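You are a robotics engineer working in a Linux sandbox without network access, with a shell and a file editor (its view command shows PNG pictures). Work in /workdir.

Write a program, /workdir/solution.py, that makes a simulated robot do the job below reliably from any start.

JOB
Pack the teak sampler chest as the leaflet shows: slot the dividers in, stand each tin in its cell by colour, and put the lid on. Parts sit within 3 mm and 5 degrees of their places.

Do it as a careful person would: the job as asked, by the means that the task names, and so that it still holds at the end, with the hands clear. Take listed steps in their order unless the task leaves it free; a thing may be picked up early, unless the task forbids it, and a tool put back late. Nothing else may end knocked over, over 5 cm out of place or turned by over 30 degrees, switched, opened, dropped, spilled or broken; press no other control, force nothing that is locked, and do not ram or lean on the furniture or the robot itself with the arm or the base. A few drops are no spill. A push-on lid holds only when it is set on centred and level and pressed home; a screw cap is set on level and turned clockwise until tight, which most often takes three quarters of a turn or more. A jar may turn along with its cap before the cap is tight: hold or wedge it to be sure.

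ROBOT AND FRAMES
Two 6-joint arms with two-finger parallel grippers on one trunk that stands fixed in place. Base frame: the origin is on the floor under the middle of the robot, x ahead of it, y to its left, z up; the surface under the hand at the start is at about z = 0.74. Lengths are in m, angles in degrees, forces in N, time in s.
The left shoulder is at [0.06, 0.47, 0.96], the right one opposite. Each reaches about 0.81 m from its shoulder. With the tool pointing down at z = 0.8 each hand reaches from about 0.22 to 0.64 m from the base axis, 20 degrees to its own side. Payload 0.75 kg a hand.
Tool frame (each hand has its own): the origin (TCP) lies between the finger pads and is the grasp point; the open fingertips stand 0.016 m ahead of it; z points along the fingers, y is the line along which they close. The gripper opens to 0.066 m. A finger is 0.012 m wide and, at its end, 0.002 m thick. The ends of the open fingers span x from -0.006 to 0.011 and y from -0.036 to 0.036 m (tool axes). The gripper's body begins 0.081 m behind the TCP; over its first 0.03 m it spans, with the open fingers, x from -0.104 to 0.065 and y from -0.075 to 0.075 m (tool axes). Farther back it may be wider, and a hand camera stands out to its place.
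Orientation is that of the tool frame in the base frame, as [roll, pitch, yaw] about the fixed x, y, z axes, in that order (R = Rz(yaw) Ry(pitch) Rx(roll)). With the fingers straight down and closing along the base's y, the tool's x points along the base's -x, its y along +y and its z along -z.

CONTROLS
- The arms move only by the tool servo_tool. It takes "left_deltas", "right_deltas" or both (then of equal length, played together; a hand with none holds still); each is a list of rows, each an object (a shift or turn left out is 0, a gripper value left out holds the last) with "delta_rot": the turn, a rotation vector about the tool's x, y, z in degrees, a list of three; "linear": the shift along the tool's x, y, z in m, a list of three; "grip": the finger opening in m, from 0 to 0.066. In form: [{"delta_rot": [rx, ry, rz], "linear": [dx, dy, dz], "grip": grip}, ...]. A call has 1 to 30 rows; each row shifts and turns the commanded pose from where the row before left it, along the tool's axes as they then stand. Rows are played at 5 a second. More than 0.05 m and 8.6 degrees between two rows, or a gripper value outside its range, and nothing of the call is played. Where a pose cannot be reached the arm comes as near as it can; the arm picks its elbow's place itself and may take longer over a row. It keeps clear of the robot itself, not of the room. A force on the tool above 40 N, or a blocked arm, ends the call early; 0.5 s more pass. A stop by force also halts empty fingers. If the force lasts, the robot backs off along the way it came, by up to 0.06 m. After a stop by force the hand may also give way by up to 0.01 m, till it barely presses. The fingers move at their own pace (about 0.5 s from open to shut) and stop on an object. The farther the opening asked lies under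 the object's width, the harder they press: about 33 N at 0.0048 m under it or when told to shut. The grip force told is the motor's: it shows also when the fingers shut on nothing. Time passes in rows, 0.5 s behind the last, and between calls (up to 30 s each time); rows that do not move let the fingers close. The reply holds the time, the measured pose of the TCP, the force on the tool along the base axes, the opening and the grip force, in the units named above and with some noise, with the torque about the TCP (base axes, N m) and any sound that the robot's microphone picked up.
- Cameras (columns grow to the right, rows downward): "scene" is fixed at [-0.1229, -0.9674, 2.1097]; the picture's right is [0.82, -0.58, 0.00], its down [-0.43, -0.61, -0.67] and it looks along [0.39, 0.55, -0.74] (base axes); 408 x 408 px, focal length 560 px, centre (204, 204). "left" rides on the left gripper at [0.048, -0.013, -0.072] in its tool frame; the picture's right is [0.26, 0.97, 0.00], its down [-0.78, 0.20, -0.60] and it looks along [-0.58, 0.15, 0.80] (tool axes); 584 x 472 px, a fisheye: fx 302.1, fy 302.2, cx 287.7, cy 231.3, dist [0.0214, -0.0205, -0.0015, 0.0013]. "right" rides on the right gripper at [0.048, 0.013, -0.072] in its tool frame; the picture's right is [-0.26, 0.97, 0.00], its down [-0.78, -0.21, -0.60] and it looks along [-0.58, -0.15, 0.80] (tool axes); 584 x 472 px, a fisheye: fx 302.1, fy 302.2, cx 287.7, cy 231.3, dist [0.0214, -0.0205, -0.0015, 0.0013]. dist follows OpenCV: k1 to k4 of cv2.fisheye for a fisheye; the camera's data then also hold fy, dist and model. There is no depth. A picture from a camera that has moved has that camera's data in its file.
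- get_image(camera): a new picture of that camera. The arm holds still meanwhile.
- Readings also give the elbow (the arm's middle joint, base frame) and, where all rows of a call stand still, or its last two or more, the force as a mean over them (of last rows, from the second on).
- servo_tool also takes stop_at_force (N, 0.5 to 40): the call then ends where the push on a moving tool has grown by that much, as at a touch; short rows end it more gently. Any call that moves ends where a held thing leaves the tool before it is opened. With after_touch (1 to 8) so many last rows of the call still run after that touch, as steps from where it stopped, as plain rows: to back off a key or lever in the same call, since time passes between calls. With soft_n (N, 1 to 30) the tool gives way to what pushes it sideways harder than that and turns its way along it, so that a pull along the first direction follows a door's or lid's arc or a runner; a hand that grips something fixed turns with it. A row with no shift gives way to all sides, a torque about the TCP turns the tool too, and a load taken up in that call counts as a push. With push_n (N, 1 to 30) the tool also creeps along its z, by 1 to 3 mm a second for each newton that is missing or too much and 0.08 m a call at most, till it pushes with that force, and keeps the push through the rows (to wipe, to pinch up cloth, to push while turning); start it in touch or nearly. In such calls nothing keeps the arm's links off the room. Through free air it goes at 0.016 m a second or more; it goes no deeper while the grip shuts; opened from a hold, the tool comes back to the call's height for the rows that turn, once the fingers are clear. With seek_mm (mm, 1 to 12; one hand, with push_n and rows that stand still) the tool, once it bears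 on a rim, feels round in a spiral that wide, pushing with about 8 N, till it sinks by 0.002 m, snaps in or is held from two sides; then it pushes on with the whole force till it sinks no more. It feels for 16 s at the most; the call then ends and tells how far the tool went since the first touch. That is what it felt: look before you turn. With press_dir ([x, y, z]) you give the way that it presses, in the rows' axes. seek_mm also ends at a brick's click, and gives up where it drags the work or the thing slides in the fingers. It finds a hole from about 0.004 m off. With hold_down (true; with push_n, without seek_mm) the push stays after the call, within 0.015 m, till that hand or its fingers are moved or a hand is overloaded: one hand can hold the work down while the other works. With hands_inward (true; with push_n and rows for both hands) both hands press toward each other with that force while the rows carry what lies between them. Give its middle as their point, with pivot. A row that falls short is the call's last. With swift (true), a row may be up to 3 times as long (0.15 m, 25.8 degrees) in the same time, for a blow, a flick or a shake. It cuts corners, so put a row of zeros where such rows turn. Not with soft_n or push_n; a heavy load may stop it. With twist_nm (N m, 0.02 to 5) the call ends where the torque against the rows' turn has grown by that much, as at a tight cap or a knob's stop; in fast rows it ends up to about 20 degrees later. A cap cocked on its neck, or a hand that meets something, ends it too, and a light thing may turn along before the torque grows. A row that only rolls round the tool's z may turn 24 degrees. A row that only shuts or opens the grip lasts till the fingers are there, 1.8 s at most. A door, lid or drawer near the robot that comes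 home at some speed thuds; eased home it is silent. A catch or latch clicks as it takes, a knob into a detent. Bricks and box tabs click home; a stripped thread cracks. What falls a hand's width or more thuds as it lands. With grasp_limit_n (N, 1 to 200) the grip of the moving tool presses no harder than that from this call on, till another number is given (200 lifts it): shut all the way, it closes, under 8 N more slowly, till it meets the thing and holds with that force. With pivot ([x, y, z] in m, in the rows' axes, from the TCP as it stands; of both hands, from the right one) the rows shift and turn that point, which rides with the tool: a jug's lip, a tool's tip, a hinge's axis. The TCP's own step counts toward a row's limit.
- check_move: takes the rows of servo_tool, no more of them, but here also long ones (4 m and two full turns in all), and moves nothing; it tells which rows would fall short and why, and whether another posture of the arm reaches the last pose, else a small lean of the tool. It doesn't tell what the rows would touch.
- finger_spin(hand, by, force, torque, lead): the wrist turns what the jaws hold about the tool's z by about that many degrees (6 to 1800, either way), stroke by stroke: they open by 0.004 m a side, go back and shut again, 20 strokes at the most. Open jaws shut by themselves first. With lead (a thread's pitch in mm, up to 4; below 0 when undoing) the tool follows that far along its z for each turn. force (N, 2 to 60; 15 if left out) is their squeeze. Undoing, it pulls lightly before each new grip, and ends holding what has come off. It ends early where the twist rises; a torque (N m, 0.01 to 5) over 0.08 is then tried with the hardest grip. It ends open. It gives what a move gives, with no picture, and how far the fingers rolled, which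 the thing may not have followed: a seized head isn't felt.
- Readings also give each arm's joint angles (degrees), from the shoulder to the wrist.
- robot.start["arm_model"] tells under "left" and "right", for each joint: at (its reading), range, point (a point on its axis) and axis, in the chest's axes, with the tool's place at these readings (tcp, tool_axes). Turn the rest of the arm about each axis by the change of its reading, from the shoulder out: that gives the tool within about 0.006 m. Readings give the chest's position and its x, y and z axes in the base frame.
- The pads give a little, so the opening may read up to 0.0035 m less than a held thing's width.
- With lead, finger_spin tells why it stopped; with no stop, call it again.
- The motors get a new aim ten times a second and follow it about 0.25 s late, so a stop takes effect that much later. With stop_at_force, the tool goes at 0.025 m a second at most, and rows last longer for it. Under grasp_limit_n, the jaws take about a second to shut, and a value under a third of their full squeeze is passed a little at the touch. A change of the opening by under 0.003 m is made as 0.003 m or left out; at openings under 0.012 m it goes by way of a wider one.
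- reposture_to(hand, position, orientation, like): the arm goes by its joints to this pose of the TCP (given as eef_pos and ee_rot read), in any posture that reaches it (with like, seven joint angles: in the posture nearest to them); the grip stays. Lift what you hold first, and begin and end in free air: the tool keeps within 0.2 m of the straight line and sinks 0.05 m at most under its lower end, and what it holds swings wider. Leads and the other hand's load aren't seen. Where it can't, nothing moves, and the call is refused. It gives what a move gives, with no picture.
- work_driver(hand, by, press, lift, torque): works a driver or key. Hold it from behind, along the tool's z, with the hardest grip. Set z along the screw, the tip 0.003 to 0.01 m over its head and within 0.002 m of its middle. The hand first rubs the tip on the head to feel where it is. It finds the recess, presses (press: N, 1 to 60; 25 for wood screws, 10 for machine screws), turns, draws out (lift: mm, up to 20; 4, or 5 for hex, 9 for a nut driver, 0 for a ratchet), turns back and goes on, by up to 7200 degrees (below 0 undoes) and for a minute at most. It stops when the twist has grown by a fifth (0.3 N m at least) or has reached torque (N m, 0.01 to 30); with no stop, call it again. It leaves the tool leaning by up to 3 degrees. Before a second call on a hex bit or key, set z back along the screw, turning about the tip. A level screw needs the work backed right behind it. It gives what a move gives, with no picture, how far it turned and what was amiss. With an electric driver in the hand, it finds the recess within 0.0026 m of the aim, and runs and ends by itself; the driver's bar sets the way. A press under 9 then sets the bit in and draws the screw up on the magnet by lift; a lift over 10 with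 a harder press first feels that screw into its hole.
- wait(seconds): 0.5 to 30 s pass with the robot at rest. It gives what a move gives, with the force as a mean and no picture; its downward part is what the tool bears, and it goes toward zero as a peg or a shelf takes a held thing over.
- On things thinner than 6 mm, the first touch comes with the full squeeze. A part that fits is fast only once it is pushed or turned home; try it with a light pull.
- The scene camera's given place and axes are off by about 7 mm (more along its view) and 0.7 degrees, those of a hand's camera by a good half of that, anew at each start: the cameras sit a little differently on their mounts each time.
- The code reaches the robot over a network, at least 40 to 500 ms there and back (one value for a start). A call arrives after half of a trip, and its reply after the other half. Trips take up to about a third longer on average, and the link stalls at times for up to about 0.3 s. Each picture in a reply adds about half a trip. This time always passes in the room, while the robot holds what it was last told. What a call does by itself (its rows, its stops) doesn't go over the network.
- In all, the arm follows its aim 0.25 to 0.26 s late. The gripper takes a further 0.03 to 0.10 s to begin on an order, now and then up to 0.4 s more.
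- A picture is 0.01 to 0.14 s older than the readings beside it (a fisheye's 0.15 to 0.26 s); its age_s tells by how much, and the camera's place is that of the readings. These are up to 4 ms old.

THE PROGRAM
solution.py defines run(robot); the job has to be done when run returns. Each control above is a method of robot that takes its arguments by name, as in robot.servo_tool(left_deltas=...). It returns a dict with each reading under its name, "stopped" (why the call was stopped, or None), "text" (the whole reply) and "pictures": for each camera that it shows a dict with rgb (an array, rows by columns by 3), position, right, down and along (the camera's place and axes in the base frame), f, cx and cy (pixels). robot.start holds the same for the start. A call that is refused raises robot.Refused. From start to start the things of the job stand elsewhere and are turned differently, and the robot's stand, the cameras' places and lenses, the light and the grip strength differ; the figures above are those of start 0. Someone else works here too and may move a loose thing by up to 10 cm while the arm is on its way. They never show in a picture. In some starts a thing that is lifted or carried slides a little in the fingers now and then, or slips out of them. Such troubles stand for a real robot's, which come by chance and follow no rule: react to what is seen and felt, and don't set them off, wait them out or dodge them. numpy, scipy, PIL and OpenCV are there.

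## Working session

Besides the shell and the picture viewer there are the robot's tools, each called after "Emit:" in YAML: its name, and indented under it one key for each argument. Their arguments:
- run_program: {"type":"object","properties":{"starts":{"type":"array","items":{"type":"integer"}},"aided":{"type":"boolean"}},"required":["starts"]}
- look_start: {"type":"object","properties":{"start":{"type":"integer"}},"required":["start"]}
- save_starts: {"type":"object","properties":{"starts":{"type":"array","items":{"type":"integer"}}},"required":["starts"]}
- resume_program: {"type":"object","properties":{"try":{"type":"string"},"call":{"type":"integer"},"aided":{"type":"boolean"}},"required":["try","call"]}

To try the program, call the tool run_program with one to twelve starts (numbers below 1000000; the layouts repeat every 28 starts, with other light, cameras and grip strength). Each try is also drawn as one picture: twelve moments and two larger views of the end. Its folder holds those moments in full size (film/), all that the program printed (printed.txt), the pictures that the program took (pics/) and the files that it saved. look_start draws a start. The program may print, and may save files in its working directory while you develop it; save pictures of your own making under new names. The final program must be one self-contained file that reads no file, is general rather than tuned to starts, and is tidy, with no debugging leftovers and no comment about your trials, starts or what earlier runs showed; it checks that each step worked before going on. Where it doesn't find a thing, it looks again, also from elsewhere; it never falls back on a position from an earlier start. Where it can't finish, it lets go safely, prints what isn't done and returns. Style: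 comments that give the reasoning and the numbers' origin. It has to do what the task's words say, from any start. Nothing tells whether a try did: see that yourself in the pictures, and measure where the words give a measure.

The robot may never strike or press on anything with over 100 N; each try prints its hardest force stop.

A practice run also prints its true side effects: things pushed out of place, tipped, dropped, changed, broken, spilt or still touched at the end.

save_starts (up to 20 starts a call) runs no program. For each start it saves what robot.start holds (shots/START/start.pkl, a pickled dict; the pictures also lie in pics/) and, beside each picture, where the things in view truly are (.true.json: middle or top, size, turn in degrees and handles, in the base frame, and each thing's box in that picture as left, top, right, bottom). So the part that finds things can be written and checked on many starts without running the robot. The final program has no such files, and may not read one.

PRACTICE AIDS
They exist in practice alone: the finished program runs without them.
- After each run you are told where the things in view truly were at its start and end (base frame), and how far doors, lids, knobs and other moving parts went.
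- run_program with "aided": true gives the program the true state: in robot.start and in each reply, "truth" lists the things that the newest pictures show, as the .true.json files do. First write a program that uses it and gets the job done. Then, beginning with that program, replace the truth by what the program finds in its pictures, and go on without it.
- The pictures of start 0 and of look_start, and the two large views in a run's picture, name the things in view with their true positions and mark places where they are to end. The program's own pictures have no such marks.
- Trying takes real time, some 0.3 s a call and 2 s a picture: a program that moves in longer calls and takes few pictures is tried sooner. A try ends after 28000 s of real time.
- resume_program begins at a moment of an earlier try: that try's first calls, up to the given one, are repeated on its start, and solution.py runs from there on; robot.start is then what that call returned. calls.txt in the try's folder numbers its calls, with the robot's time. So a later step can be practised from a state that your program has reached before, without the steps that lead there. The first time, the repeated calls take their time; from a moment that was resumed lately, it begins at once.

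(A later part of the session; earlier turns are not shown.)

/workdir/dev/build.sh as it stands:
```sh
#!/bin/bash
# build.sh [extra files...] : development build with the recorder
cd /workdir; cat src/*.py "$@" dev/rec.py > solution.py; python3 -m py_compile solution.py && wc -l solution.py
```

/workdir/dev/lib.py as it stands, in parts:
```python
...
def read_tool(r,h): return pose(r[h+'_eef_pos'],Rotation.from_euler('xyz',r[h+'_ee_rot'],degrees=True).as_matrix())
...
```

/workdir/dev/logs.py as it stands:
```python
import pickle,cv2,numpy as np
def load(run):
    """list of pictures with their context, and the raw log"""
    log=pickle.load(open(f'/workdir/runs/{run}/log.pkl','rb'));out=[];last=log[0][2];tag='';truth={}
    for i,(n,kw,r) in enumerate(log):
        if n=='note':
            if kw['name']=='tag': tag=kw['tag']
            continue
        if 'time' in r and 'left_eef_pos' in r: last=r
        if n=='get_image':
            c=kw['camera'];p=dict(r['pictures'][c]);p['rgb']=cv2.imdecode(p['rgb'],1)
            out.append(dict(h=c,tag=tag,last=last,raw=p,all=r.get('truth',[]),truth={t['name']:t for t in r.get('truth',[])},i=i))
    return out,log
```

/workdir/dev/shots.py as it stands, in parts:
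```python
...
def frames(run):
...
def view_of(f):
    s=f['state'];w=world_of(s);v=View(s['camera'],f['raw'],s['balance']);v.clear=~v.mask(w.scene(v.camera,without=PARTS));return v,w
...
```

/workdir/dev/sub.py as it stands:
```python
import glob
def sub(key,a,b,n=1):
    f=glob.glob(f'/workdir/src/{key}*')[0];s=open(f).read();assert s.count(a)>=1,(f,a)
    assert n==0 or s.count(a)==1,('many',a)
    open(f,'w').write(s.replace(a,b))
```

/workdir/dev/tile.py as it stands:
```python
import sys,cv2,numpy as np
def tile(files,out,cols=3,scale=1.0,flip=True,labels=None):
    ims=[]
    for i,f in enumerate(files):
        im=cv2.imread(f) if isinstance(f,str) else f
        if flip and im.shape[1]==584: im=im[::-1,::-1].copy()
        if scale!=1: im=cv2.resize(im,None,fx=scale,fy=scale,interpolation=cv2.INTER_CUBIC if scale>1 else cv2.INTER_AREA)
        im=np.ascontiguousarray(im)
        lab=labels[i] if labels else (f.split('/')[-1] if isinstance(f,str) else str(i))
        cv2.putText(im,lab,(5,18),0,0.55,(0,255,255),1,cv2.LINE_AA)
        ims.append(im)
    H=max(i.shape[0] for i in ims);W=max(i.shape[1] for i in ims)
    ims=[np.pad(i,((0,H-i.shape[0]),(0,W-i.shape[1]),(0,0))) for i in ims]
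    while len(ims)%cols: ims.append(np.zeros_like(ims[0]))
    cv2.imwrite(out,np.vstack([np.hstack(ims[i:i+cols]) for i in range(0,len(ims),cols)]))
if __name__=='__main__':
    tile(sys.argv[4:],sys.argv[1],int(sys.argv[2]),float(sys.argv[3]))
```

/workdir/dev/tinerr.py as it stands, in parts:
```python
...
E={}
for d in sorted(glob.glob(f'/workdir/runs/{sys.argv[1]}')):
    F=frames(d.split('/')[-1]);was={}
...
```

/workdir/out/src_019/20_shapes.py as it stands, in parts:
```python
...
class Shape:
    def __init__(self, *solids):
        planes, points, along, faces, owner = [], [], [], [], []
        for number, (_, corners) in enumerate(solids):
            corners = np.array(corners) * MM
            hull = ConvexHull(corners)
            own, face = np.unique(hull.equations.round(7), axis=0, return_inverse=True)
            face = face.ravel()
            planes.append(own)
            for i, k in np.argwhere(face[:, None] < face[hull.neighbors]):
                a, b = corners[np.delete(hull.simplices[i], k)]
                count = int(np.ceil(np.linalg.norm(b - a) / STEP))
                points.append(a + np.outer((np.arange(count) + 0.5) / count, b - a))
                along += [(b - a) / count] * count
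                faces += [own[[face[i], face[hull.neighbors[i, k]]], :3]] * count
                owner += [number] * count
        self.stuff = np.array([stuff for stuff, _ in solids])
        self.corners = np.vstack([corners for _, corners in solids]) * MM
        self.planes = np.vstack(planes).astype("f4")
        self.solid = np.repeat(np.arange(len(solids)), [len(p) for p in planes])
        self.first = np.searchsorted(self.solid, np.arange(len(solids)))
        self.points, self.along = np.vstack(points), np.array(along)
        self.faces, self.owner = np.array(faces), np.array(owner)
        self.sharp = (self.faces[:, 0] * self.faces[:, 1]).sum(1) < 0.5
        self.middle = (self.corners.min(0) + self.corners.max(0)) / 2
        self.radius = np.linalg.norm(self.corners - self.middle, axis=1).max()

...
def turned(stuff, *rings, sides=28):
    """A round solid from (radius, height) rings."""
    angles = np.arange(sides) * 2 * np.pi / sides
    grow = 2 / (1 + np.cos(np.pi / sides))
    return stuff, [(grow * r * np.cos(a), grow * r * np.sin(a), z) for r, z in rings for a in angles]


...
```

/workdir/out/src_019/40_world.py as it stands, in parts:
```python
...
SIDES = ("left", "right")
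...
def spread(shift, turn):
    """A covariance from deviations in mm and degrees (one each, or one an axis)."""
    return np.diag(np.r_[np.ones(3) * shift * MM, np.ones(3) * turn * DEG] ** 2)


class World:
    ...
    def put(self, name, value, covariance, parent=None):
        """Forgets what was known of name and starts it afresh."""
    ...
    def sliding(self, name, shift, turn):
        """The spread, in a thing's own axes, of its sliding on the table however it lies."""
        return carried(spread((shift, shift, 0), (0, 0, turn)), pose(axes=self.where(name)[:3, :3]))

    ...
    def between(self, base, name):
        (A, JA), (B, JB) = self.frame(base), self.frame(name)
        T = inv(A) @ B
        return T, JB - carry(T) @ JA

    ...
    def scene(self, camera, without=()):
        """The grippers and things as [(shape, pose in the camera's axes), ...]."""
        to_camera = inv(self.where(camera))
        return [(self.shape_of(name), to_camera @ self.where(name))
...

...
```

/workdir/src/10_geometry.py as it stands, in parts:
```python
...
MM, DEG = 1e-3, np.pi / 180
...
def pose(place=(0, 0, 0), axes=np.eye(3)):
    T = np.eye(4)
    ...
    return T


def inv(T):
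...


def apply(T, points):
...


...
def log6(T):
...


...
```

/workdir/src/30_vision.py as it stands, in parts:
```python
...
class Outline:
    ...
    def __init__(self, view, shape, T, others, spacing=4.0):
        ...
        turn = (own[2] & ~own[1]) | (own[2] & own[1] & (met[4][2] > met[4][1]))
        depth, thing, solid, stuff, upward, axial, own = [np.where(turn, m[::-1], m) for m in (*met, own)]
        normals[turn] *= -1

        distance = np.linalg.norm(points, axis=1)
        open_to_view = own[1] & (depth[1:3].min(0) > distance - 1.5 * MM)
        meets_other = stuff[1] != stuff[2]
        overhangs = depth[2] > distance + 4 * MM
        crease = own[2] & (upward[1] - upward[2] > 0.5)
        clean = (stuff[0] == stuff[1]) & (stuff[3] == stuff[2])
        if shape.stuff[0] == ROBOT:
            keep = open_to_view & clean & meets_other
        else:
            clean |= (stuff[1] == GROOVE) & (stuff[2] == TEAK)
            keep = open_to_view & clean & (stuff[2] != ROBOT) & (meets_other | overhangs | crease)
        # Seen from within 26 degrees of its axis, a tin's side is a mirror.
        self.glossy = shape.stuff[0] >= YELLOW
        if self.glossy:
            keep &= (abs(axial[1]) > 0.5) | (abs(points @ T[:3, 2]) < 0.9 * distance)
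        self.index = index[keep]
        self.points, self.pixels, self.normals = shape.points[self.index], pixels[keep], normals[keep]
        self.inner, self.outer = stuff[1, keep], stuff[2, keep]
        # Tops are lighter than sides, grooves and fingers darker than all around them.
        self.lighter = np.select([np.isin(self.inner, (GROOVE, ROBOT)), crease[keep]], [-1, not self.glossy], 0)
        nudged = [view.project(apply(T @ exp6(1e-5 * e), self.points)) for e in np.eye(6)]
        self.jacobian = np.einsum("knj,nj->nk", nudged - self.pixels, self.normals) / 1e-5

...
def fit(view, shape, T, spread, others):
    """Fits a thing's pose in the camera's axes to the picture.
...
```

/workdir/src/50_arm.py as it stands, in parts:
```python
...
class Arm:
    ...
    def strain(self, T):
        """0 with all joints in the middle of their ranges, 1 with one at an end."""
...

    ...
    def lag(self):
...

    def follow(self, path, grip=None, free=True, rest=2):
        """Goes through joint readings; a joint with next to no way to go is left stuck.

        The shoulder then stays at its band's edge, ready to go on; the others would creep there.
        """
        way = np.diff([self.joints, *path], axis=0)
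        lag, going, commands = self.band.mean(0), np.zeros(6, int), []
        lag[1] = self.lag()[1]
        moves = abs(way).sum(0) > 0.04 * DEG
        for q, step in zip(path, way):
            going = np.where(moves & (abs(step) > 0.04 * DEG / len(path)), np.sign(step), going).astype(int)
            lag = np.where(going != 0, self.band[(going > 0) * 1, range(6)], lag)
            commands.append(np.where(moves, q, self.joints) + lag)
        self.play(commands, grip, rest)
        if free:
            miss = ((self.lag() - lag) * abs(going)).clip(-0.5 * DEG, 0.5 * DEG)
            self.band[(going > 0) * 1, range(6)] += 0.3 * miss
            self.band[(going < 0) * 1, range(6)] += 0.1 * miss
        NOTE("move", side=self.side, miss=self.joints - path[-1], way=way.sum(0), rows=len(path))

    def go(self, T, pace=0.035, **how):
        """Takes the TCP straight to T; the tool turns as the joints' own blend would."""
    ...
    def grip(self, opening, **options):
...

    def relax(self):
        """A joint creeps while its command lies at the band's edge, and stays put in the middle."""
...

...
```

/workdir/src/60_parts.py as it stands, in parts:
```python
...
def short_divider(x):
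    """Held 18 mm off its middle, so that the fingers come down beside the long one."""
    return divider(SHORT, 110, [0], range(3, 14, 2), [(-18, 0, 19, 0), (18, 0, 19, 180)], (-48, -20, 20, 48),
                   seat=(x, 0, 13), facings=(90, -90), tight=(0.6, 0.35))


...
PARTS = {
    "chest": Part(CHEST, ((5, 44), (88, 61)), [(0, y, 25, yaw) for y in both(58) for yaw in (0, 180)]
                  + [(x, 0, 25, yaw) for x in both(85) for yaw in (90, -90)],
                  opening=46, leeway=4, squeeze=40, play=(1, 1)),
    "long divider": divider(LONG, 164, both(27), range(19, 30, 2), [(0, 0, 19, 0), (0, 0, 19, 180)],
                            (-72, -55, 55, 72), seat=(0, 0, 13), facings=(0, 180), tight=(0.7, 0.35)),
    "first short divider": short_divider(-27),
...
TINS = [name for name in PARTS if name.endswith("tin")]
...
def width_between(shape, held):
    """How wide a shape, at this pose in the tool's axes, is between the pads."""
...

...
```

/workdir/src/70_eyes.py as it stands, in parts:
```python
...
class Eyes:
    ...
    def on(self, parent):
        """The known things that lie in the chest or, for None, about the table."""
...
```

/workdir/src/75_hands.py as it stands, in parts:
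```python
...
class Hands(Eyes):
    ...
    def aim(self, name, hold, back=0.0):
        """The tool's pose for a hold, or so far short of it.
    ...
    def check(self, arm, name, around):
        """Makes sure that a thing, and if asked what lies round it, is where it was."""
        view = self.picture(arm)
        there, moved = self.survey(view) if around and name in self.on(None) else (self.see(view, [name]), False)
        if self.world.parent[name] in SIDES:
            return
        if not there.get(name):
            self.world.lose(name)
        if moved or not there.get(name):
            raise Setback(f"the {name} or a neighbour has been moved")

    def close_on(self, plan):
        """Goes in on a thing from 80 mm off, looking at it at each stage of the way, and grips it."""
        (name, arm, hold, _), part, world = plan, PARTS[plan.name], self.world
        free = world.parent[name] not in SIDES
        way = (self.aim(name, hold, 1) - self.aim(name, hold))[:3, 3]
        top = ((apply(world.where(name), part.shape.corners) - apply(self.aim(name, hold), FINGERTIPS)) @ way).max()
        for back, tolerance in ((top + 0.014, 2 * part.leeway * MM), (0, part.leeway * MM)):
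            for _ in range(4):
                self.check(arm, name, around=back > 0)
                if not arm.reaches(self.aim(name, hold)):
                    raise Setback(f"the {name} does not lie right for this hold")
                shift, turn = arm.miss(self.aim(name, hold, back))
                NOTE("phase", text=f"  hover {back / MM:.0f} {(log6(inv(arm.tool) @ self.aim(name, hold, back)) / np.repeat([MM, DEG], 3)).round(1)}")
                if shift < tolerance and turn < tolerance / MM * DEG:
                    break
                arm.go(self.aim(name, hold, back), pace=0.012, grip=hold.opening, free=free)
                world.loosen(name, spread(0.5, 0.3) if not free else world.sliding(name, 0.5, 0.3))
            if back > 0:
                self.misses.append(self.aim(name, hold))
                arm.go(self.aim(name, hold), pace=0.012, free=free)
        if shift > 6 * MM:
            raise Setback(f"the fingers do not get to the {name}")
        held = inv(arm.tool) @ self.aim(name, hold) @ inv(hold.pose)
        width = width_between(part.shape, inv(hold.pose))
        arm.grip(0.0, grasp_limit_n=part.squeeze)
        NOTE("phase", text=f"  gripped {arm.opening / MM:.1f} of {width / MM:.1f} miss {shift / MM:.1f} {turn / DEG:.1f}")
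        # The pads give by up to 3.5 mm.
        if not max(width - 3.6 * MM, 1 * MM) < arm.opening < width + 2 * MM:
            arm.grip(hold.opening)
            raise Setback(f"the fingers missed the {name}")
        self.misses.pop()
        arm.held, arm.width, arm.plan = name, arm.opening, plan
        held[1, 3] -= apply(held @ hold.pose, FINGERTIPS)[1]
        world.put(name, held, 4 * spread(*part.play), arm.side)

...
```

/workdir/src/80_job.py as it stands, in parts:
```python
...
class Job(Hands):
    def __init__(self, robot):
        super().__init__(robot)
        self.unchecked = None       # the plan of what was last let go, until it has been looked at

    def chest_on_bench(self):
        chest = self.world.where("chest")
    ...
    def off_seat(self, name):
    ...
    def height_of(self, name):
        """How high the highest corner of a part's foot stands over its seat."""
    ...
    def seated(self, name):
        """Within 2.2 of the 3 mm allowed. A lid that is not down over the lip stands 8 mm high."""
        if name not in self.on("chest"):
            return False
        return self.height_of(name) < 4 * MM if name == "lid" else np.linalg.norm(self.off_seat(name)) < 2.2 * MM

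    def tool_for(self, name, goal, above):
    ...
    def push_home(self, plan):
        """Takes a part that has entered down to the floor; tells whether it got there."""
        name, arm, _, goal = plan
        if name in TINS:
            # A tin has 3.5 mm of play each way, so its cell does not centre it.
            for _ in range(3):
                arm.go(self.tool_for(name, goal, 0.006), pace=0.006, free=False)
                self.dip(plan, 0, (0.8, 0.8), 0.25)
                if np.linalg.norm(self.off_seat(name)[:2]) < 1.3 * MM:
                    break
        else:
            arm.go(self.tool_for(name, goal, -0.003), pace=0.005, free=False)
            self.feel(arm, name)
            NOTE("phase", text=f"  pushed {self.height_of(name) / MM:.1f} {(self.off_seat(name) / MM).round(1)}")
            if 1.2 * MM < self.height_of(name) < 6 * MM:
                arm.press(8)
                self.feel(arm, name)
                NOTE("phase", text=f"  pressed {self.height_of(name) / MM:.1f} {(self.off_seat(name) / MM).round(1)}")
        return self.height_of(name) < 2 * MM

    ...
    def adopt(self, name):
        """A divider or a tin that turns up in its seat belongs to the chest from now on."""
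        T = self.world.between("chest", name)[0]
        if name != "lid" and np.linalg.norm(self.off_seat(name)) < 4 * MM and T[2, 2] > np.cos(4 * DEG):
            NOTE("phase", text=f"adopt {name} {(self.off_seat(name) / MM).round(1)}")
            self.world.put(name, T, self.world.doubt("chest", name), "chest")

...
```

View /workdir/out/t.png

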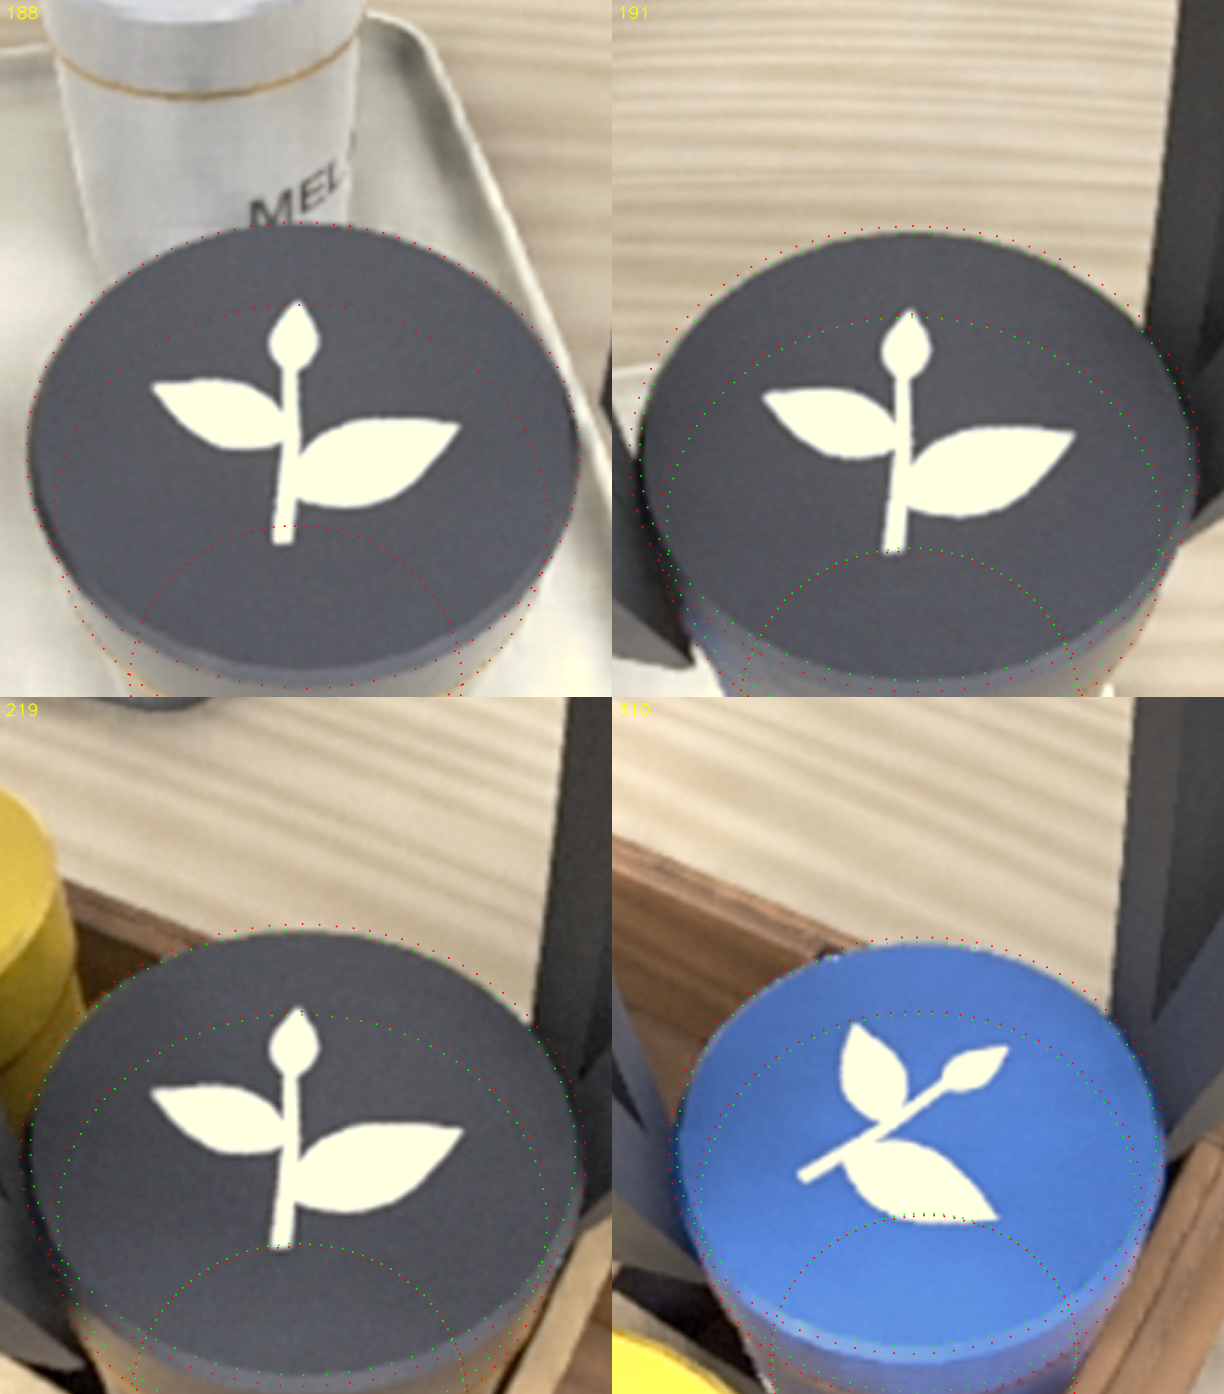

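```bash
cd /workdir/dev && cat > tinset.py <<'E'
# collects in-hand pictures of tins with the pose that the later inspection implies
from shots import *
import glob
S=[]
for d in sorted(sum([glob.glob('/workdir/runs/'+g) for g in sys.argv[1].split(',')],[])):
    run=d.split('/')[-1];F=frames(run);hist={}
    for c,f in F.items():
        if 'state' not in f: continue
        kw=f['state']
        for k in TINS:
            if k not in kw['known']: hist.pop(k,0);continue
            if kw['parent'][k]==f['h']: hist.setdefault(k,[]).append(f)
            elif kw['parent'][k]=='chest' and k in hist:
                fs=hist.pop(k);s=fs[-1]['state'];h=s['parent'][k];C=inv(s['where']['chest']);T=C@s['where'][k]
                if abs(T[2,3]-.012)>.004: continue
                true=T.copy();true[:3,3]=np.r_[kw['value'][k][:2,3],12*MM]
                held=inv(C@s['where'][h])@true
                for g in (fs[0],fs[-1]):
                    S.append(dict(run=run,name=k,f={x:g[x] for x in ('raw','h','state','call')},held=held,last=g is fs[-1]))
pickle.dump(S,open('/tmp/tinset.pkl','wb'));print(len(S))
E
python3 tinset.py '015*,017*,020*'
cat > tineval.py <<'E'
from shots import *
import lib
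S=pickle.load(open('/tmp/tinset.pkl','rb'))
def make(col,c,r=22.5):
    if not c: return Shape(turned(col,(21.5,0),(21.5,46)),turned(col,(r,46),(r,58)))
    return Shape(turned(col,(21.5,0),(21.5,46)),turned(col,(r,46),(r,58-c),(r-c,58)))
for c in eval(sys.argv[1]):
    R={};shapes={}
    for e in S:
        v,w=view_of(e['f']);n=e['name'];sh=shapes.setdefault(n,make(PARTS[n].shape.stuff[0],c))
        T=w.between(v.camera,n)[0];top=apply(T,[0,0,.058]);ray=top/np.linalg.norm(top)
        true=(apply(w.between(v.camera,e['f']['h'])[0]@e['held'],[0,0,.058])-top)@ray
        row=[]
        for d in (-1.5,1.5):
            s=fit(v,sh,pose(ray*(true+d*MM))@T,spread(1.5,.4),w.scene(v.camera,[n]))
            row+=[((apply(s.pose,[0,0,.058])-top)@ray-true)/MM,s.share] if s else [np.nan]*2
        R.setdefault(n,[]).append(row)
    print('chamfer',c)
    for n,r in R.items():
        r=np.array(r);print(f'  {n:11}',np.nanpercentile(r[:,[0,2]],[2,16,50,84,98]),'two minima',(abs(r[:,0]-r[:,2])>1).sum(),'of',len(r),'share',np.nanpercentile(r[:,1],[2,50]))
E
python3 tineval.py "[0]"
python3 - <<'E'
from sub import sub
sub('20','self.sharp = (self.faces[:, 0] * self.faces[:, 1]).sum(1) < 0.5','self.sharp = (self.faces[:, 0] * self.faces[:, 1]).sum(1) < 0.8')
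sub('30','''        crease = own[2] & (upward[1] - upward[2] > 0.5)
''','''        self.glossy = shape.stuff[0] >= YELLOW
        crease = own[2] & (upward[1] - upward[2] > (0.2 if self.glossy else 0.5))
''')
sub('30','''        self.glossy = shape.stuff[0] >= YELLOW
        if self.glossy:''','''        if self.glossy:''')
E
python3 tineval.py "[0.8,1.0,1.2]"
```

```text
272
chamfer 0
  yellow tin  [-1.77 -0.36  0.41  1.1   3.1 ] two minima 0 of 42 share [0.43 0.79]
  black tin   [-1.06  0.02  1.14  2.8   3.71] two minima 20 of 72 share [0.57 0.78]
  red tin     [-0.84 -0.29  0.21  1.05  2.76] two minima 3 of 40 share [0.58 0.7 ]
  blue tin    [-0.64  0.05  0.54  1.36  2.99] two minima 4 of 42 share [0.73 0.87]
  white tin   [-1.88 -0.36  0.4   1.01  3.55] two minima 2 of 34 share [0.53 0.88]
  green tin   [-0.52 -0.04  0.42  1.97  3.55] two minima 1 of 42 share [0.65 0.81]
chamfer 0.8
  yellow tin  [-2.85 -1.33 -0.2   0.5   1.13] two minima 3 of 42 share [0.44 0.8 ]
  black tin   [-3.4  -1.05 -0.27  0.64  1.25] two minima 0 of 72 share [0.57 0.79]
  red tin     [-1.43 -0.88 -0.22  0.37  0.79] two minima 0 of 40 share [0.57 0.73]
  blue tin    [-1.5  -0.68 -0.12  0.22  0.7 ] two minima 1 of 42 share [0.72 0.88]
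  white tin   [-3.13 -1.68 -0.23  0.39  2.07] two minima 7 of 34 share [0.54 0.82]
  green tin   [-2.   -0.61 -0.25  0.12  2.21] two minima 0 of 42 share [0.68 0.83]
chamfer 1.0
  yellow tin  [-3.21 -1.49 -0.47  0.32  1.21] two minima 2 of 42 share [0.41 0.81]
  black tin   [-3.82 -1.41 -0.59  0.26  0.93] two minima 0 of 72 share [0.58 0.8 ]
  red tin     [-1.68 -1.14 -0.48  0.06  0.55] two minima 0 of 40 share [0.57 0.73]
  blue tin    [-1.55 -0.91 -0.39 -0.03  0.38] two minima 0 of 42 share [0.72 0.89]
  white tin   [-2.92 -1.69 -0.5  -0.05  1.83] two minima 7 of 34 share [0.53 0.83]
  green tin   [-2.18 -0.88 -0.54 -0.13  1.77] two minima 0 of 42 share [0.68 0.84]
chamfer 1.2
  yellow tin  [-3.46 -1.55 -0.68  0.08  0.59] two minima 2 of 42 share [0.41 0.79]
  black tin   [-3.86 -1.72 -0.96 -0.05  0.61] two minima 1 of 72 share [0.56 0.78]
  red tin     [-2.02 -1.45 -0.75 -0.13  0.47] two minima 0 of 40 share [0.57 0.72]
  blue tin    [-1.83 -1.23 -0.67 -0.29  0.1 ] two minima 0 of 42 share [0.73 0.88]
  white tin   [-3.69 -2.2  -0.79 -0.37  1.61] two minima 6 of 34 share [0.53 0.82]
  green tin   [-2.48 -1.18 -0.84 -0.34  1.34] two minima 0 of 42 share [0.67 0.83]
```

```bash
cd /workdir/dev && sed -i 's/^    for e in S:/    for e in [e for e in S if e["last"]]:/' tineval.py && python3 tineval.py "[0.5,0.7,0.85]"
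```

```text
chamfer 0.5
  yellow tin  [-2.82 -1.16 -0.39  0.16  0.74] two minima 0 of 21 share [0.45 0.76]
  black tin   [-1.6  -0.58  0.69  1.74  2.58] two minima 13 of 36 share [0.62 0.76]
  red tin     [-1.68 -0.98 -0.06  0.86  1.45] two minima 4 of 20 share [0.6  0.69]
  blue tin    [-1.31 -0.57 -0.1   0.29  0.56] two minima 0 of 21 share [0.68 0.88]
  white tin   [-1.33 -0.98 -0.16  0.1   0.25] two minima 0 of 17 share [0.79 0.9 ]
  green tin   [-2.1  -0.97 -0.26  0.22  4.11] two minima 0 of 21 share [0.6  0.84]
chamfer 0.7
  yellow tin  [-2.82 -1.76 -0.48  0.14  0.64] two minima 2 of 21 share [0.41 0.77]
  black tin   [-3.04 -0.98 -0.18  0.85  1.19] two minima 0 of 36 share [0.6  0.76]
  red tin     [-1.19 -0.9  -0.02  0.74  1.03] two minima 0 of 20 share [0.58 0.68]
  blue tin    [-1.38 -0.63 -0.21  0.17  0.46] two minima 0 of 21 share [0.72 0.88]
  white tin   [-2.28 -1.75 -0.47 -0.04  0.18] two minima 7 of 17 share [0.7  0.83]
  green tin   [-2.33 -0.89 -0.31  0.2   3.2 ] two minima 2 of 21 share [0.63 0.81]
chamfer 0.85
  yellow tin  [-3.06 -1.68 -0.6   0.22  0.53] two minima 0 of 21 share [0.44 0.76]
  black tin   [-3.48 -1.23 -0.38  0.54  0.88] two minima 0 of 36 share [0.6  0.77]
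  red tin     [-1.33 -1.03 -0.29  0.54  0.86] two minima 0 of 20 share [0.58 0.66]
  blue tin    [-1.58 -0.86 -0.33 -0.01  0.29] two minima 1 of 21 share [0.69 0.87]
  white tin   [-2.4  -2.14 -0.54 -0.18  0.05] two minima 5 of 17 share [0.68 0.82]
  green tin   [-2.05 -0.8  -0.37 -0.    2.59] two minima 0 of 21 share [0.66 0.82]
```

```bash
cd /workdir/dev && python3 - <<'E'
from sub import sub
sub('20','''    return Shape(turned(colour, (21.5, 0), (21.5, 46)), turned(colour, (22.5, 46), (22.5, 58)))''',
'''    """The cap's chamfer shows as two edges; with only one, a fit may take either and err by 3 mm."""
    return Shape(turned(colour, (21.5, 0), (21.5, 46)), turned(colour, (22.5, 46), (22.5, 57.25), (21.75, 58)))''')
E
cat > z6.py <<'E'
from shots import *
import glob
R={}
for d in sorted(glob.glob('/workdir/runs/020*')):
    log=pickle.load(open(d+'/log.pkl','rb'));prev=None;st=None;pend=None
    for n,kw,r in log:
        if n=='note' and kw['name']=='state':
            st=kw
            if pend:
                h,mv,before=pend;pend=None;k=[k for k in st['known'] if st['parent'][k]==h]
                if k and k[0] in before['where']:
                    k=k[0];m=np.array(PARTS[k].holds[0][:3])*MM*[0,0,1]
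                    a=apply(inv(before['where'][h])@before['where'][k],m);b=apply(st['value'][k],m)
                    R.setdefault(k[-3:],[]).append(np.r_[mv[:3]/MM,(b-a)/MM])
        if n=='servo_tool' and 'grasp_limit_n' in kw:
            h='left' if 'left_deltas' in kw else 'right';pend=(h,log6(inv(read_tool(prev,h))@read_tool(r,h)),st)
        if r and 'left_eef_pos' in r: prev=r
for k,r in R.items():
    r=np.array(r);print(k,len(r),'hand moved',r[:,:3].mean(0),r[:,:3].std(0),'thing in hand moved',r[:,3:].mean(0),r[:,3:].std(0),'corr',[np.corrcoef(r[:,i],r[:,3+i])[0,1].round(2) for i in (0,2)])
print(np.array(R['tin'])[:14].round(1))
E
python3 z6.py
```

```text
der 21 hand moved [0.75 0.23 1.91] [0.89 0.5  1.5 ] thing in hand moved [-0.87  0.24 -0.39] [0.82 0.56 1.  ] corr [np.float64(-0.81), np.float64(-0.76)]
tin 48 hand moved [ 0.48 -0.18  1.06] [1.29 0.57 2.1 ] thing in hand moved [-1.1   0.08 -0.51] [1.71 0.86 2.72] corr [np.float64(-0.88), np.float64(-0.74)]
lid 5 hand moved [0.92 0.   1.24] [0.55 0.52 0.97] thing in hand moved [-0.98 -0.43 -1.3 ] [0.52 0.56 0.87] corr [np.float64(-0.98), np.float64(-0.99)]
[[ 0.7 -0.6  2.5 -0.9  1.  -2.4]
 [ 1.5 -0.2  2.7 -3.  -0.3 -1.6]
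 [ 1.  -0.1  2.7 -2.7 -0.5 -1. ]
 [ 1.   0.6  2.5 -2.7 -0.8 -1.1]
 [-0.6 -0.1  0.5  1.3 -0.1 -0.2]
 [ 1.4  0.   2.1 -2.8 -0.2 -0.8]
 [ 1.4 -0.1  2.3 -2.7 -1.  -0.9]
 [ 2.4  0.2  0.7 -2.5  1.2 -1.1]
 [-0.8 -1.4 -0.9  0.5  0.5  0.8]
 [-0.8 -0.1 -0.9 -0.7  0.9  2.1]
 [ 2.9  0.2  6.9 -4.3 -0.4 -5.5]
 [ 1.2  0.6  2.7 -2.3 -0.5 -1.1]
 [ 1.7 -0.3 -0.5 -2.9 -0.  -5.5]
 [ 0.7  0.1  3.3 -2.  -0.5 -2.1]]
```

```bash
cd /workdir/dev && python3 story.py 020_start53 'hm' 412 466 | cut -c1-150 | head -70; python3 story.py 020_start47 'hm' 724 737 | cut -c1-150
```

```text
== 020_start53
412 adopt long divider [-1.2 -1.1 -0.5]
412 pick red tin right lean 4 
413     move r 10 way [-33.4   16.19 -30.29  -0.04   6.48  -1.13] miss [-0.1   3.97 -1.61 -0.21  0.88  0.16]
414   hover 29 [-1.8  3.2 19.3 -0.4 -3.1 -0.1]
415     move r 2 way [ 0.16 -1.94  7.6   0.42 -8.78 -0.05] miss [ 0.15  2.21 -0.61 -0.37  0.09 -0.04]
416   hover 29 [ -3.9  -0.4 -19.7  -0.3  -1.6   0.3]
417     move r 2 way [-0.12 -2.09  0.27  0.29  0.25  0.13] miss [-0.04  2.02 -0.14 -0.37  0.38 -0.02]
418   hover 29 [ -6.3   1.6 -19.6  -0.4  -2.1   0.1]
419     move r 2 way [ 0.04 -1.89 -0.1   0.37 -0.17 -0.01] miss [ 0.09  1.74 -1.48 -0.18  0.17  0.1 ]
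420   hover 29 [  1.4  -0.1 -10.1  -0.2  -0.4  -0.1]
421     move r 1 way [-0.07 -1.78  1.56  0.19 -0.22 -0.17] miss [ 0.05  1.88 -0.73 -0.14 -0.02  0.22]
422     move r 2 way [-0.05  0.17  2.44  0.14 -3.75 -0.22] miss [ 0.1   3.8  -1.07 -0.21  0.42  0.09]
423   hover 0 [ -8.2  -0.3 -32.9  -0.2  -3.3  -0. ]
424     move r 3 way [-0.07 -3.96  1.43  0.15 -0.75 -0.17] miss [-0.15  2.18 -0.99 -0.16  0.1  -0.12]
425   hover 0 [ -2.9   2.  -17.8  -0.2  -1.4  -0.1]
426     move r 2 way [ 0.14 -2.32  1.12  0.18 -0.21 -0.05] miss [ 0.03  1.56 -0.13 -0.07 -0.32 -0.17]
427   hover 0 [ -3.8  -0.2 -15.   -0.   -1.1  -0. ]
428     move r 2 way [-0.03 -1.5   0.02  0.05  0.36 -0.05] miss [ 0.03  1.36 -0.05  0.09  0.7   0.11]
429   hover 0 [ -6.4  -0.4 -13.5   0.1  -2.   -0.2]
430     move r 2 way [-0.03 -1.39  0.11 -0.06 -0.68 -0.2 ] miss [ 0.04  1.42 -0.56 -0.28  0.34 -0.02]
430 SETBACK the fingers do not get to the red tin
430 pick red tin right lean 4 
431     move r 3 way [ -0.37  -5.52  -6.99   1.47  11.48 -15.44] miss [ 0.21  1.34 -1.64 -0.05  0.65  0.36]
432   hover 29 [ 5.6 -1.8 46.3  0.  -0.4 -0.1]
433     move r 4 way [-0.24  0.95  7.15  0.1  -8.46 -0.51] miss [-0.    3.35 -0.65 -0.    0.3  -0.04]
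434   hover 29 [ -7.1  -1.1 -30.9   0.7  -2.8   0. ]
435     move r 3 way [ 0.01 -3.26  0.42  0.02 -0.02  0.08] miss [-0.    1.09  0.14 -0.22  0.01  0.41]
436   hover 29 [ -4.2  -0.1 -12.3   0.1  -1.2  -0.3]
437     move r 2 way [-0.   -1.03 -0.37  0.24  0.21 -0.38] miss [ 0.03  0.9  -0.9  -0.02  0.26  0.02]
438   hover 29 [ 0.6  0.1 -4.3  0.1 -0.3  0.1]
439     move r 3 way [-0.02  1.18  2.59  0.03 -4.04 -0.05] miss [ 0.05  2.19  1.35  0.05 -0.92 -0.24]
440   hover 0 [-10.1  -2.8 -29.2   0.7  -2.7   0.3]
441     move r 3 way [-0.08 -2.48 -0.85  0.08  0.57  0.22] miss [-0.03  0.59 -0.46  0.18  0.22 -0.  ]
442   hover 0 [-0.4 -0.4 -3.4  0.3 -0.3  0. ]
443     move r 1 way [ 0.03 -0.53  0.39 -0.22 -0.2   0.13] miss [-0.05  0.56 -0.1  -0.05  0.    0.22]
444   hover 0 [-1.6  0.3 -5.   0.1 -0.4 -0.2]
445     move r 1 way [ 0.05 -0.51  0.03  0.04  0.03 -0.14] miss [ 0.1   0.32  0.09 -0.08 -0.16 -0.01]
446   hover 0 [-0.8 -0.8 -3.9 -0.  -0.3  0.1]
447     move r 1 way [-0.1  -0.38 -0.02  0.09  0.12 -0.01] miss [-0.09  0.07 -0.09  0.08  0.05 -0.21]
448   gripped 44.1 of 44.9 miss 4.1 0.3
449     move r 6 way [ 0.   -4.14 -8.06 -0.06 12.2   0.27] miss [-0.03  0.02  0.57 -0.15 -0.63  0.  ]
450 carry red tin
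451     move r 15 way [37.44 -3.32  5.61 -2.57 -1.9  36.69] miss [ 0.05  2.32 -0.53  0.05  0.29 -0.41]
453     move r 2 way [ 0.03 -0.06  2.   -0.41 -3.26  0.57] miss [-0.04  0.05  0.29  0.26 -0.17 -0.31]
454     move r 1 way [ 0.04  0.    0.83 -0.28 -1.56  0.37] miss [ 0.06 -0.16  0.32  0.03 -0.25  0.14]
455     wider red tin 0.50 0.87 [ 5.5  6.5 -0.9  7.2 -6.8 -0.2]
455   hover 4.6 entry [4.97 6.72] [ 7.28 -6.91 -0.18] miss [4.97 6.72]
456     move r 1 way [ -1.29  19.34 -38.2    3.38  28.2   -1.63] miss [ 0.07 -3.54  5.77  0.01 -3.39 -0.19]
457     wider chest 0.12 0.61 [11.6 -6.   9.1 -0.9 -1.8  0.3]
457   hover 2.7 entry [-4.   -5.62] [ 0.03  0.18 -0.46] miss [4.   5.62]
458     move r 1 way [-0.02  2.71 -5.9  -0.21  2.87 -0.42] miss [ 0.01 -2.45  4.77  0.07 -2.55  0.04]
459     wider chest 0.14 0.62 [-7.5  3.3 -7.6  0.7  1.4  0.1]
459   hover 14.9 entry [-0.74  0.08] [ 1.52 -0.58  0.22] miss [0.74 0.08]
460     move r 3 way [0.   2.07 0.   0.   0.   0.  ] miss [ 0.07 -0.99  6.24  0.24 -3.58 -0.41]
461 SETBACK the red tin does not show in the hand
462     move r 5 way [  0.    -1.14 -10.83   0.1   11.97   0.41] miss [ 0.06 -3.96 12.49 -0.12 -6.87 -0.41]
463     wider red tin 0.35 0.57 [  5.6   4.1   8.5  11.1 -12.7   2. ]
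463 carry red tin
463 SETBACK the red tin cannot be put in as it is held
464     move r 2 way [  0.     3.69 -11.09   0.07   7.4    0.25] miss [ 0.09 -2.55  9.63 -0.12 -5.43 -0.33]
465 carry red tin
465 SETBACK the red tin cannot be put in as it is held
465 put down red tin
466     move r 2 way [  0.     3.56 -11.     0.08   7.43   0.25] miss [ 0.   -2.22  8.98  0.03 -5.17 -0.45]
== 020_start47
724   hover 31 [ -1.6  -1.3 -10.6   0.3  -1.   -0.2]
725     move l 1 way [-0.08 -1.16  0.1   0.    0.02 -0.32] miss [-0.    0.86  0.51  0.1  -0.06 -0.3 ]
726   hover 31 [ -3.8  -1.6 -10.7   0.4  -1.2   0.3]
727     move l 1 way [-0.03 -0.83 -0.55 -0.04  0.09  0.28] miss [ 0.06  0.64 -0.42 -0.07  0.48  0.09]
728     move l 3 way [-0.06  1.83  1.92  0.07 -4.5  -0.09] miss [-0.12  0.81 -0.78  0.07  1.3   0.01]
729   hover 0 [-6.8 -1.9 -4.3  0.7 -1.4 -0. ]
730     move l 1 way [ 0.1   0.05 -0.95 -0.21 -0.63  0.16] miss [-0.03  0.54 -0.14 -0.1   0.18  0.29]
731   hover 0 [-6.6 -2.2 -4.5  0.1 -0.7 -0. ]
732     move l 1 way [-0.06  0.71 -2.28  0.13  0.87 -0.12] miss [-0.    0.45  0.01  0.09  0.23 -0.19]
733   hover 0 [-6.7 -1.9 -4.4  0.2 -0.7  0.1]
734     move l 1 way [ 0.03  0.76 -2.37 -0.03  0.9   0.1 ] miss [-0.01  0.68 -0.49 -0.11  0.58  0.19]
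735   hover 0 [-6.5 -1.9 -4.4  0.2 -0.8 -0. ]
736     move l 1 way [-0.    0.71 -2.27  0.03  0.77 -0.03] miss [-0.02  0.25  0.33  0.03  0.02  0.  ]
736 SETBACK the fingers do not get to the lid
736 pick lid left lean 0 
737     move l 4 way [ 0.   -3.94 -4.11 -0.    8.06  0.01] miss [ 0.02  0.29  0.46 -0.05 -0.44 -0.22]
```

```bash
cd /workdir/dev && cat > z7.py <<'E'
import pickle,glob,numpy as np
np.set_printoptions(suppress=True,linewidth=200,precision=2)
for d in sorted(glob.glob('/workdir/runs/015*')+glob.glob('/workdir/runs/020_start48')+glob.glob('/workdir/runs/020_start52')):
    M=[(kw['way'],kw['miss'],kw['call']) for n,kw,r in pickle.load(open(d+'/log.pkl','rb')) if n=='note' and kw['name']=='move']
    w=np.degrees([m[0] for m in M]);m=np.degrees([m[1] for m in M]);c=np.array([m[2] for m in M])
    out=[]
    for j in (1,2):
        for s in (1,-1):
            k=w[:,j]*s>.3;out.append(f"j{j}{'+-'[s<0]} {np.percentile(m[k,j]*s,[3,50,97])}")
    print(d[-10:],*out)
E
python3 z7.py
```

```text
015_start1 j1+ [-0.39 -0.01  0.42] j1- [-0.93 -0.23  1.21] j2+ [-0.68 -0.1   0.54] j2- [-0.93 -0.04  0.61]
15_start10 j1+ [-0.68 -0.06  0.75] j1- [-0.72 -0.08  1.48] j2+ [-0.92 -0.    0.86] j2- [-1.45 -0.04  1.3 ]
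15_start11 j1+ [-0.4  -0.02  0.61] j1- [-0.9  -0.14  1.21] j2+ [-0.62 -0.07  0.59] j2- [-0.81  0.02  0.8 ]
15_start12 j1+ [-0.37 -0.01  0.44] j1- [-0.99 -0.21  1.45] j2+ [-0.6  -0.02  0.54] j2- [-1.    0.06  0.79]
15_start14 j1+ [-0.5  -0.08  0.47] j1- [-1.15 -0.23  1.07] j2+ [-0.68 -0.01  0.47] j2- [-1.03 -0.12  0.53]
15_start15 j1+ [-0.51  0.01  0.72] j1- [-0.84 -0.21  1.13] j2+ [-0.72 -0.03  0.45] j2- [-1.34 -0.05  1.14]
015_start2 j1+ [-0.59 -0.05  0.69] j1- [-0.93 -0.1   1.32] j2+ [-0.85 -0.01  0.89] j2- [-0.93 -0.1   0.74]
015_start3 j1+ [-0.55  0.01  0.64] j1- [-0.76 -0.06  1.37] j2+ [-0.88 -0.06  0.83] j2- [-1.14  0.07  1.98]
015_start4 j1+ [-0.41  0.03  0.39] j1- [-0.72 -0.09  1.35] j2+ [-0.49 -0.05  0.64] j2- [-0.73 -0.    0.56]
015_start5 j1+ [-0.59 -0.04  0.41] j1- [-1.03 -0.17  1.24] j2+ [-0.72 -0.08  0.58] j2- [-0.9  -0.08  0.97]
015_start6 j1+ [-0.47 -0.03  0.44] j1- [-0.95 -0.28  1.25] j2+ [-0.45 -0.    0.57] j2- [-1.03 -0.02  0.67]
015_start8 j1+ [-0.57  0.02  0.64] j1- [-0.71 -0.19  1.28] j2+ [-0.88 -0.03  0.64] j2- [-1.18 -0.12  0.7 ]
20_start48 j1+ [-0.3  -0.01  0.45] j1- [-0.56 -0.04  1.38] j2+ [-0.5  -0.05  0.46] j2- [-0.66 -0.03  0.51]
20_start52 j1+ [-0.43  0.02  0.46] j1- [-0.76 -0.06  1.59] j2+ [-0.78 -0.03  0.53] j2- [-1.13  0.08  0.82]
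```

```bash
cd /workdir/dev && python3 - <<'E'
from sub import sub
sub('50','''        if free:
            miss = ((self.lag() - lag) * abs(going)).clip(-0.5 * DEG, 0.5 * DEG)
            self.band[(going > 0) * 1, range(6)] += 0.3 * miss
            self.band[(going < 0) * 1, range(6)] += 0.1 * miss
''','''        # Moves through free air correct the bands; one that falls over 1.2 degrees short has met something.
        miss = (self.lag() - lag) * abs(going)
        if free and (miss * going).max() < 1.2 * DEG:
            self.band[(going > 0) * 1, range(6)] += 0.3 * miss.clip(-0.5 * DEG, 0.5 * DEG)
            self.band[(going < 0) * 1, range(6)] += 0.1 * miss.clip(-0.5 * DEG, 0.5 * DEG)
''')
sub('75','''                arm.go(self.aim(name, hold, back), pace=0.012, grip=hold.opening, free=free)
''','''                arm.go(self.aim(name, hold, back), pace=0.012, grip=hold.opening, free=standing and back > 0)
''')
sub('75','''spread(0.5, 0.3) if not free else world.sliding(name, 0.5, 0.3))''','''world.sliding(name, 0.5, 0.3) if standing else spread(0.5, 0.3))''')
sub('75','''        free = world.parent[name] not in SIDES
''','''        standing = world.parent[name] not in SIDES
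''')
sub('75','''                arm.go(self.aim(name, hold), pace=0.012, free=free)
''','''                arm.go(self.aim(name, hold), pace=0.012, free=False)
''')
sub('75','''        held = inv(arm.tool) @ self.aim(name, hold) @ inv(hold.pose)
        width = width_between(part.shape, inv(hold.pose))
        arm.grip(0.0, grasp_limit_n=part.squeeze)
''','''        width = width_between(part.shape, inv(hold.pose))
        arm.relax()
        arm.grip(0.0, grasp_limit_n=part.squeeze)
''')
sub('75','''        held[1, 3] -= apply''','''        held = inv(arm.tool) @ self.aim(name, hold) @ inv(hold.pose)
        held[1, 3] -= apply''')
sub('80','''        """Within 2.2 of the 3 mm allowed. A lid that is not down over the lip stands 8 mm high."""
        if name not in self.on("chest"):
            return False
        return self.height_of(name) < 4 * MM if name == "lid" else np.linalg.norm(self.off_seat(name)) < 2.2 * MM
''','''        """Grooves keep a divider in its place; a lid that is not down over the lip stands 8 mm high.

        A tin's place is measured to 0.6 mm, so all of the 3 mm allowed is granted only after four goes.
        """
        if name not in self.on("chest"):
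            return False
        if name in TINS:
            return np.linalg.norm(self.off_seat(name)[:2]) < min(2 + self.placings[name] / 4, 3) * MM
        return name != "lid" or self.height_of(name) < 4 * MM
''')
sub('80','''        self.unchecked = None       # the plan of what was last let go, until it has been looked at
''','''        self.unchecked = None       # the plan of what was last let go, until it has been looked at
        self.placings = Counter()
''')
sub('80','''        if name in TINS:
            world.put(name, pose(self.off_seat(name) * (1, 1, 0)) @ goal, spread((1.5, 1.5, 0.4), 0.2), "chest")
        else:
            # The grooves, or the lip, leave less play than the look at a held part is good to.
            world.put(name, goal, spread(1.5, 1), "chest")
        self.unchecked = plan
''','''        if name in TINS:
            world.put(name, pose(self.off_seat(name) * (1, 1, 0)) @ goal, spread((1.5, 1.5, 0.4), 0.2), "chest")
        else:
            # The grooves, or the lip, leave less play than the look at a held part is good to.
            world.put(name, goal, spread(1.5, 1) if name == "lid" else spread(0.4, 0.3), "chest")
        self.unchecked = plan
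        self.placings[name] += 1
''')
sub('80','''        if name != "lid" and np.linalg.norm(self.off_seat(name)) < 4 * MM and T[2, 2] > np.cos(4 * DEG):''',
'''        if name != "lid" and abs(self.off_seat(name)).max() < 4.5 * MM and T[2, 2] > np.cos(4 * DEG):''')
sub('60','''seat=(x, 0, 13)''','''seat=(x, 0, 12.5)''')
sub('60','''seat=(0, 0, 13)''','''seat=(0, 0, 12.5)''')
E
grep -n "12.5\|, 13\b" ../src/60*; python3 - <<'E'
import pickle,glob,numpy as np,collections
R=collections.defaultdict(list)
for d in sorted(glob.glob('/workdir/runs/015*')):
    for n,kw,r in pickle.load(open(d+'/log.pkl','rb')):
        if n=='note' and kw['name']=='phase' and kw['text'].startswith('  pushed'): R['pushed'].append(float(kw['text'].split()[1]))
print(np.percentile(R['pushed'],[0,10,50,90,100]))
E
```

```text
33:                        (((9,), (length / 2, 13)), [(65, 10, 0), (90, 10, 1), (90, 10, 9), (115, 10, 0)])], **more)
39:                   seat=(x, 0, 12.5), facings=(90, -90), tight=(0.6, 0.35))
56:                            (-72, -55, 55, 72), seat=(0, 0, 12.5), facings=(0, 180), tight=(0.7, 0.35)),
[-2.1 -1.2 -0.6  0.5  4. ]
```

```bash
cd /workdir/dev && python3 - <<'E'
from sub import sub
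sub('60','''seat=(x, 0, 12.5)''','''seat=(x, 0, FLOOR)''')
sub('60','''seat=(0, 0, 12.5)''','''seat=(0, 0, FLOOR)''')
sub('60','''27 * row, 12.4)''','''27 * row, FLOOR)''')
sub('60','''cells are 54 mm apart, the floor at 13.
# ---------------------------------------------------------------------------
''','''the cells are 54 mm apart.
# ---------------------------------------------------------------------------

FLOOR = 12.4                # mm, of the chest, over the table

''')
sub('80','''if 1.2 * MM < self.height_of(name) < 6 * MM:''','''if 1.7 * MM < self.height_of(name) < 6.5 * MM:''')
sub('80','''        return self.height_of(name) < 2 * MM
''','''        return self.height_of(name) < 2.5 * MM
''')
E
cat > brief.py <<'E'
# brief.py RUNGLOB : one line of events a run, apart from the plain course
import sys,glob,pickle,re,collections
for d in sorted(glob.glob(f'/workdir/runs/{sys.argv[1]}')):
    out=[];seen=collections.Counter();calls=0
    for n,kw,r in pickle.load(open(d+'/log.pkl','rb')):
        if n!='note': calls+=1;continue
        if kw['name']=='stopped': out.append(f"{kw['call']} STOP")
        if kw['name']!='phase': continue
        t=kw['text']
        if t.startswith('pick'):
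            k=re.sub(r' (left|right).*','',t);seen[k]+=1
            if seen[k]==1: continue
        if re.match(r'pick|SETBACK|adopt|HIND|put down|hand over|DROP|REFUS|Trace|    wider',t):
            t=re.sub(r' lean \d+ ?| strain.*| divider|the |\[.*',' ',t).replace('SETBACK','!').replace(' or a neighbour has been','');out.append(f"{kw['call']} {' '.join(t.split())[:50]}")
    print(d.split('/')[-1],calls,'|','; '.join(out)[:int(sys.argv[2]) if len(sys.argv)>2 else 700])
E
./build.sh
```

```text
1813 solution.py
```

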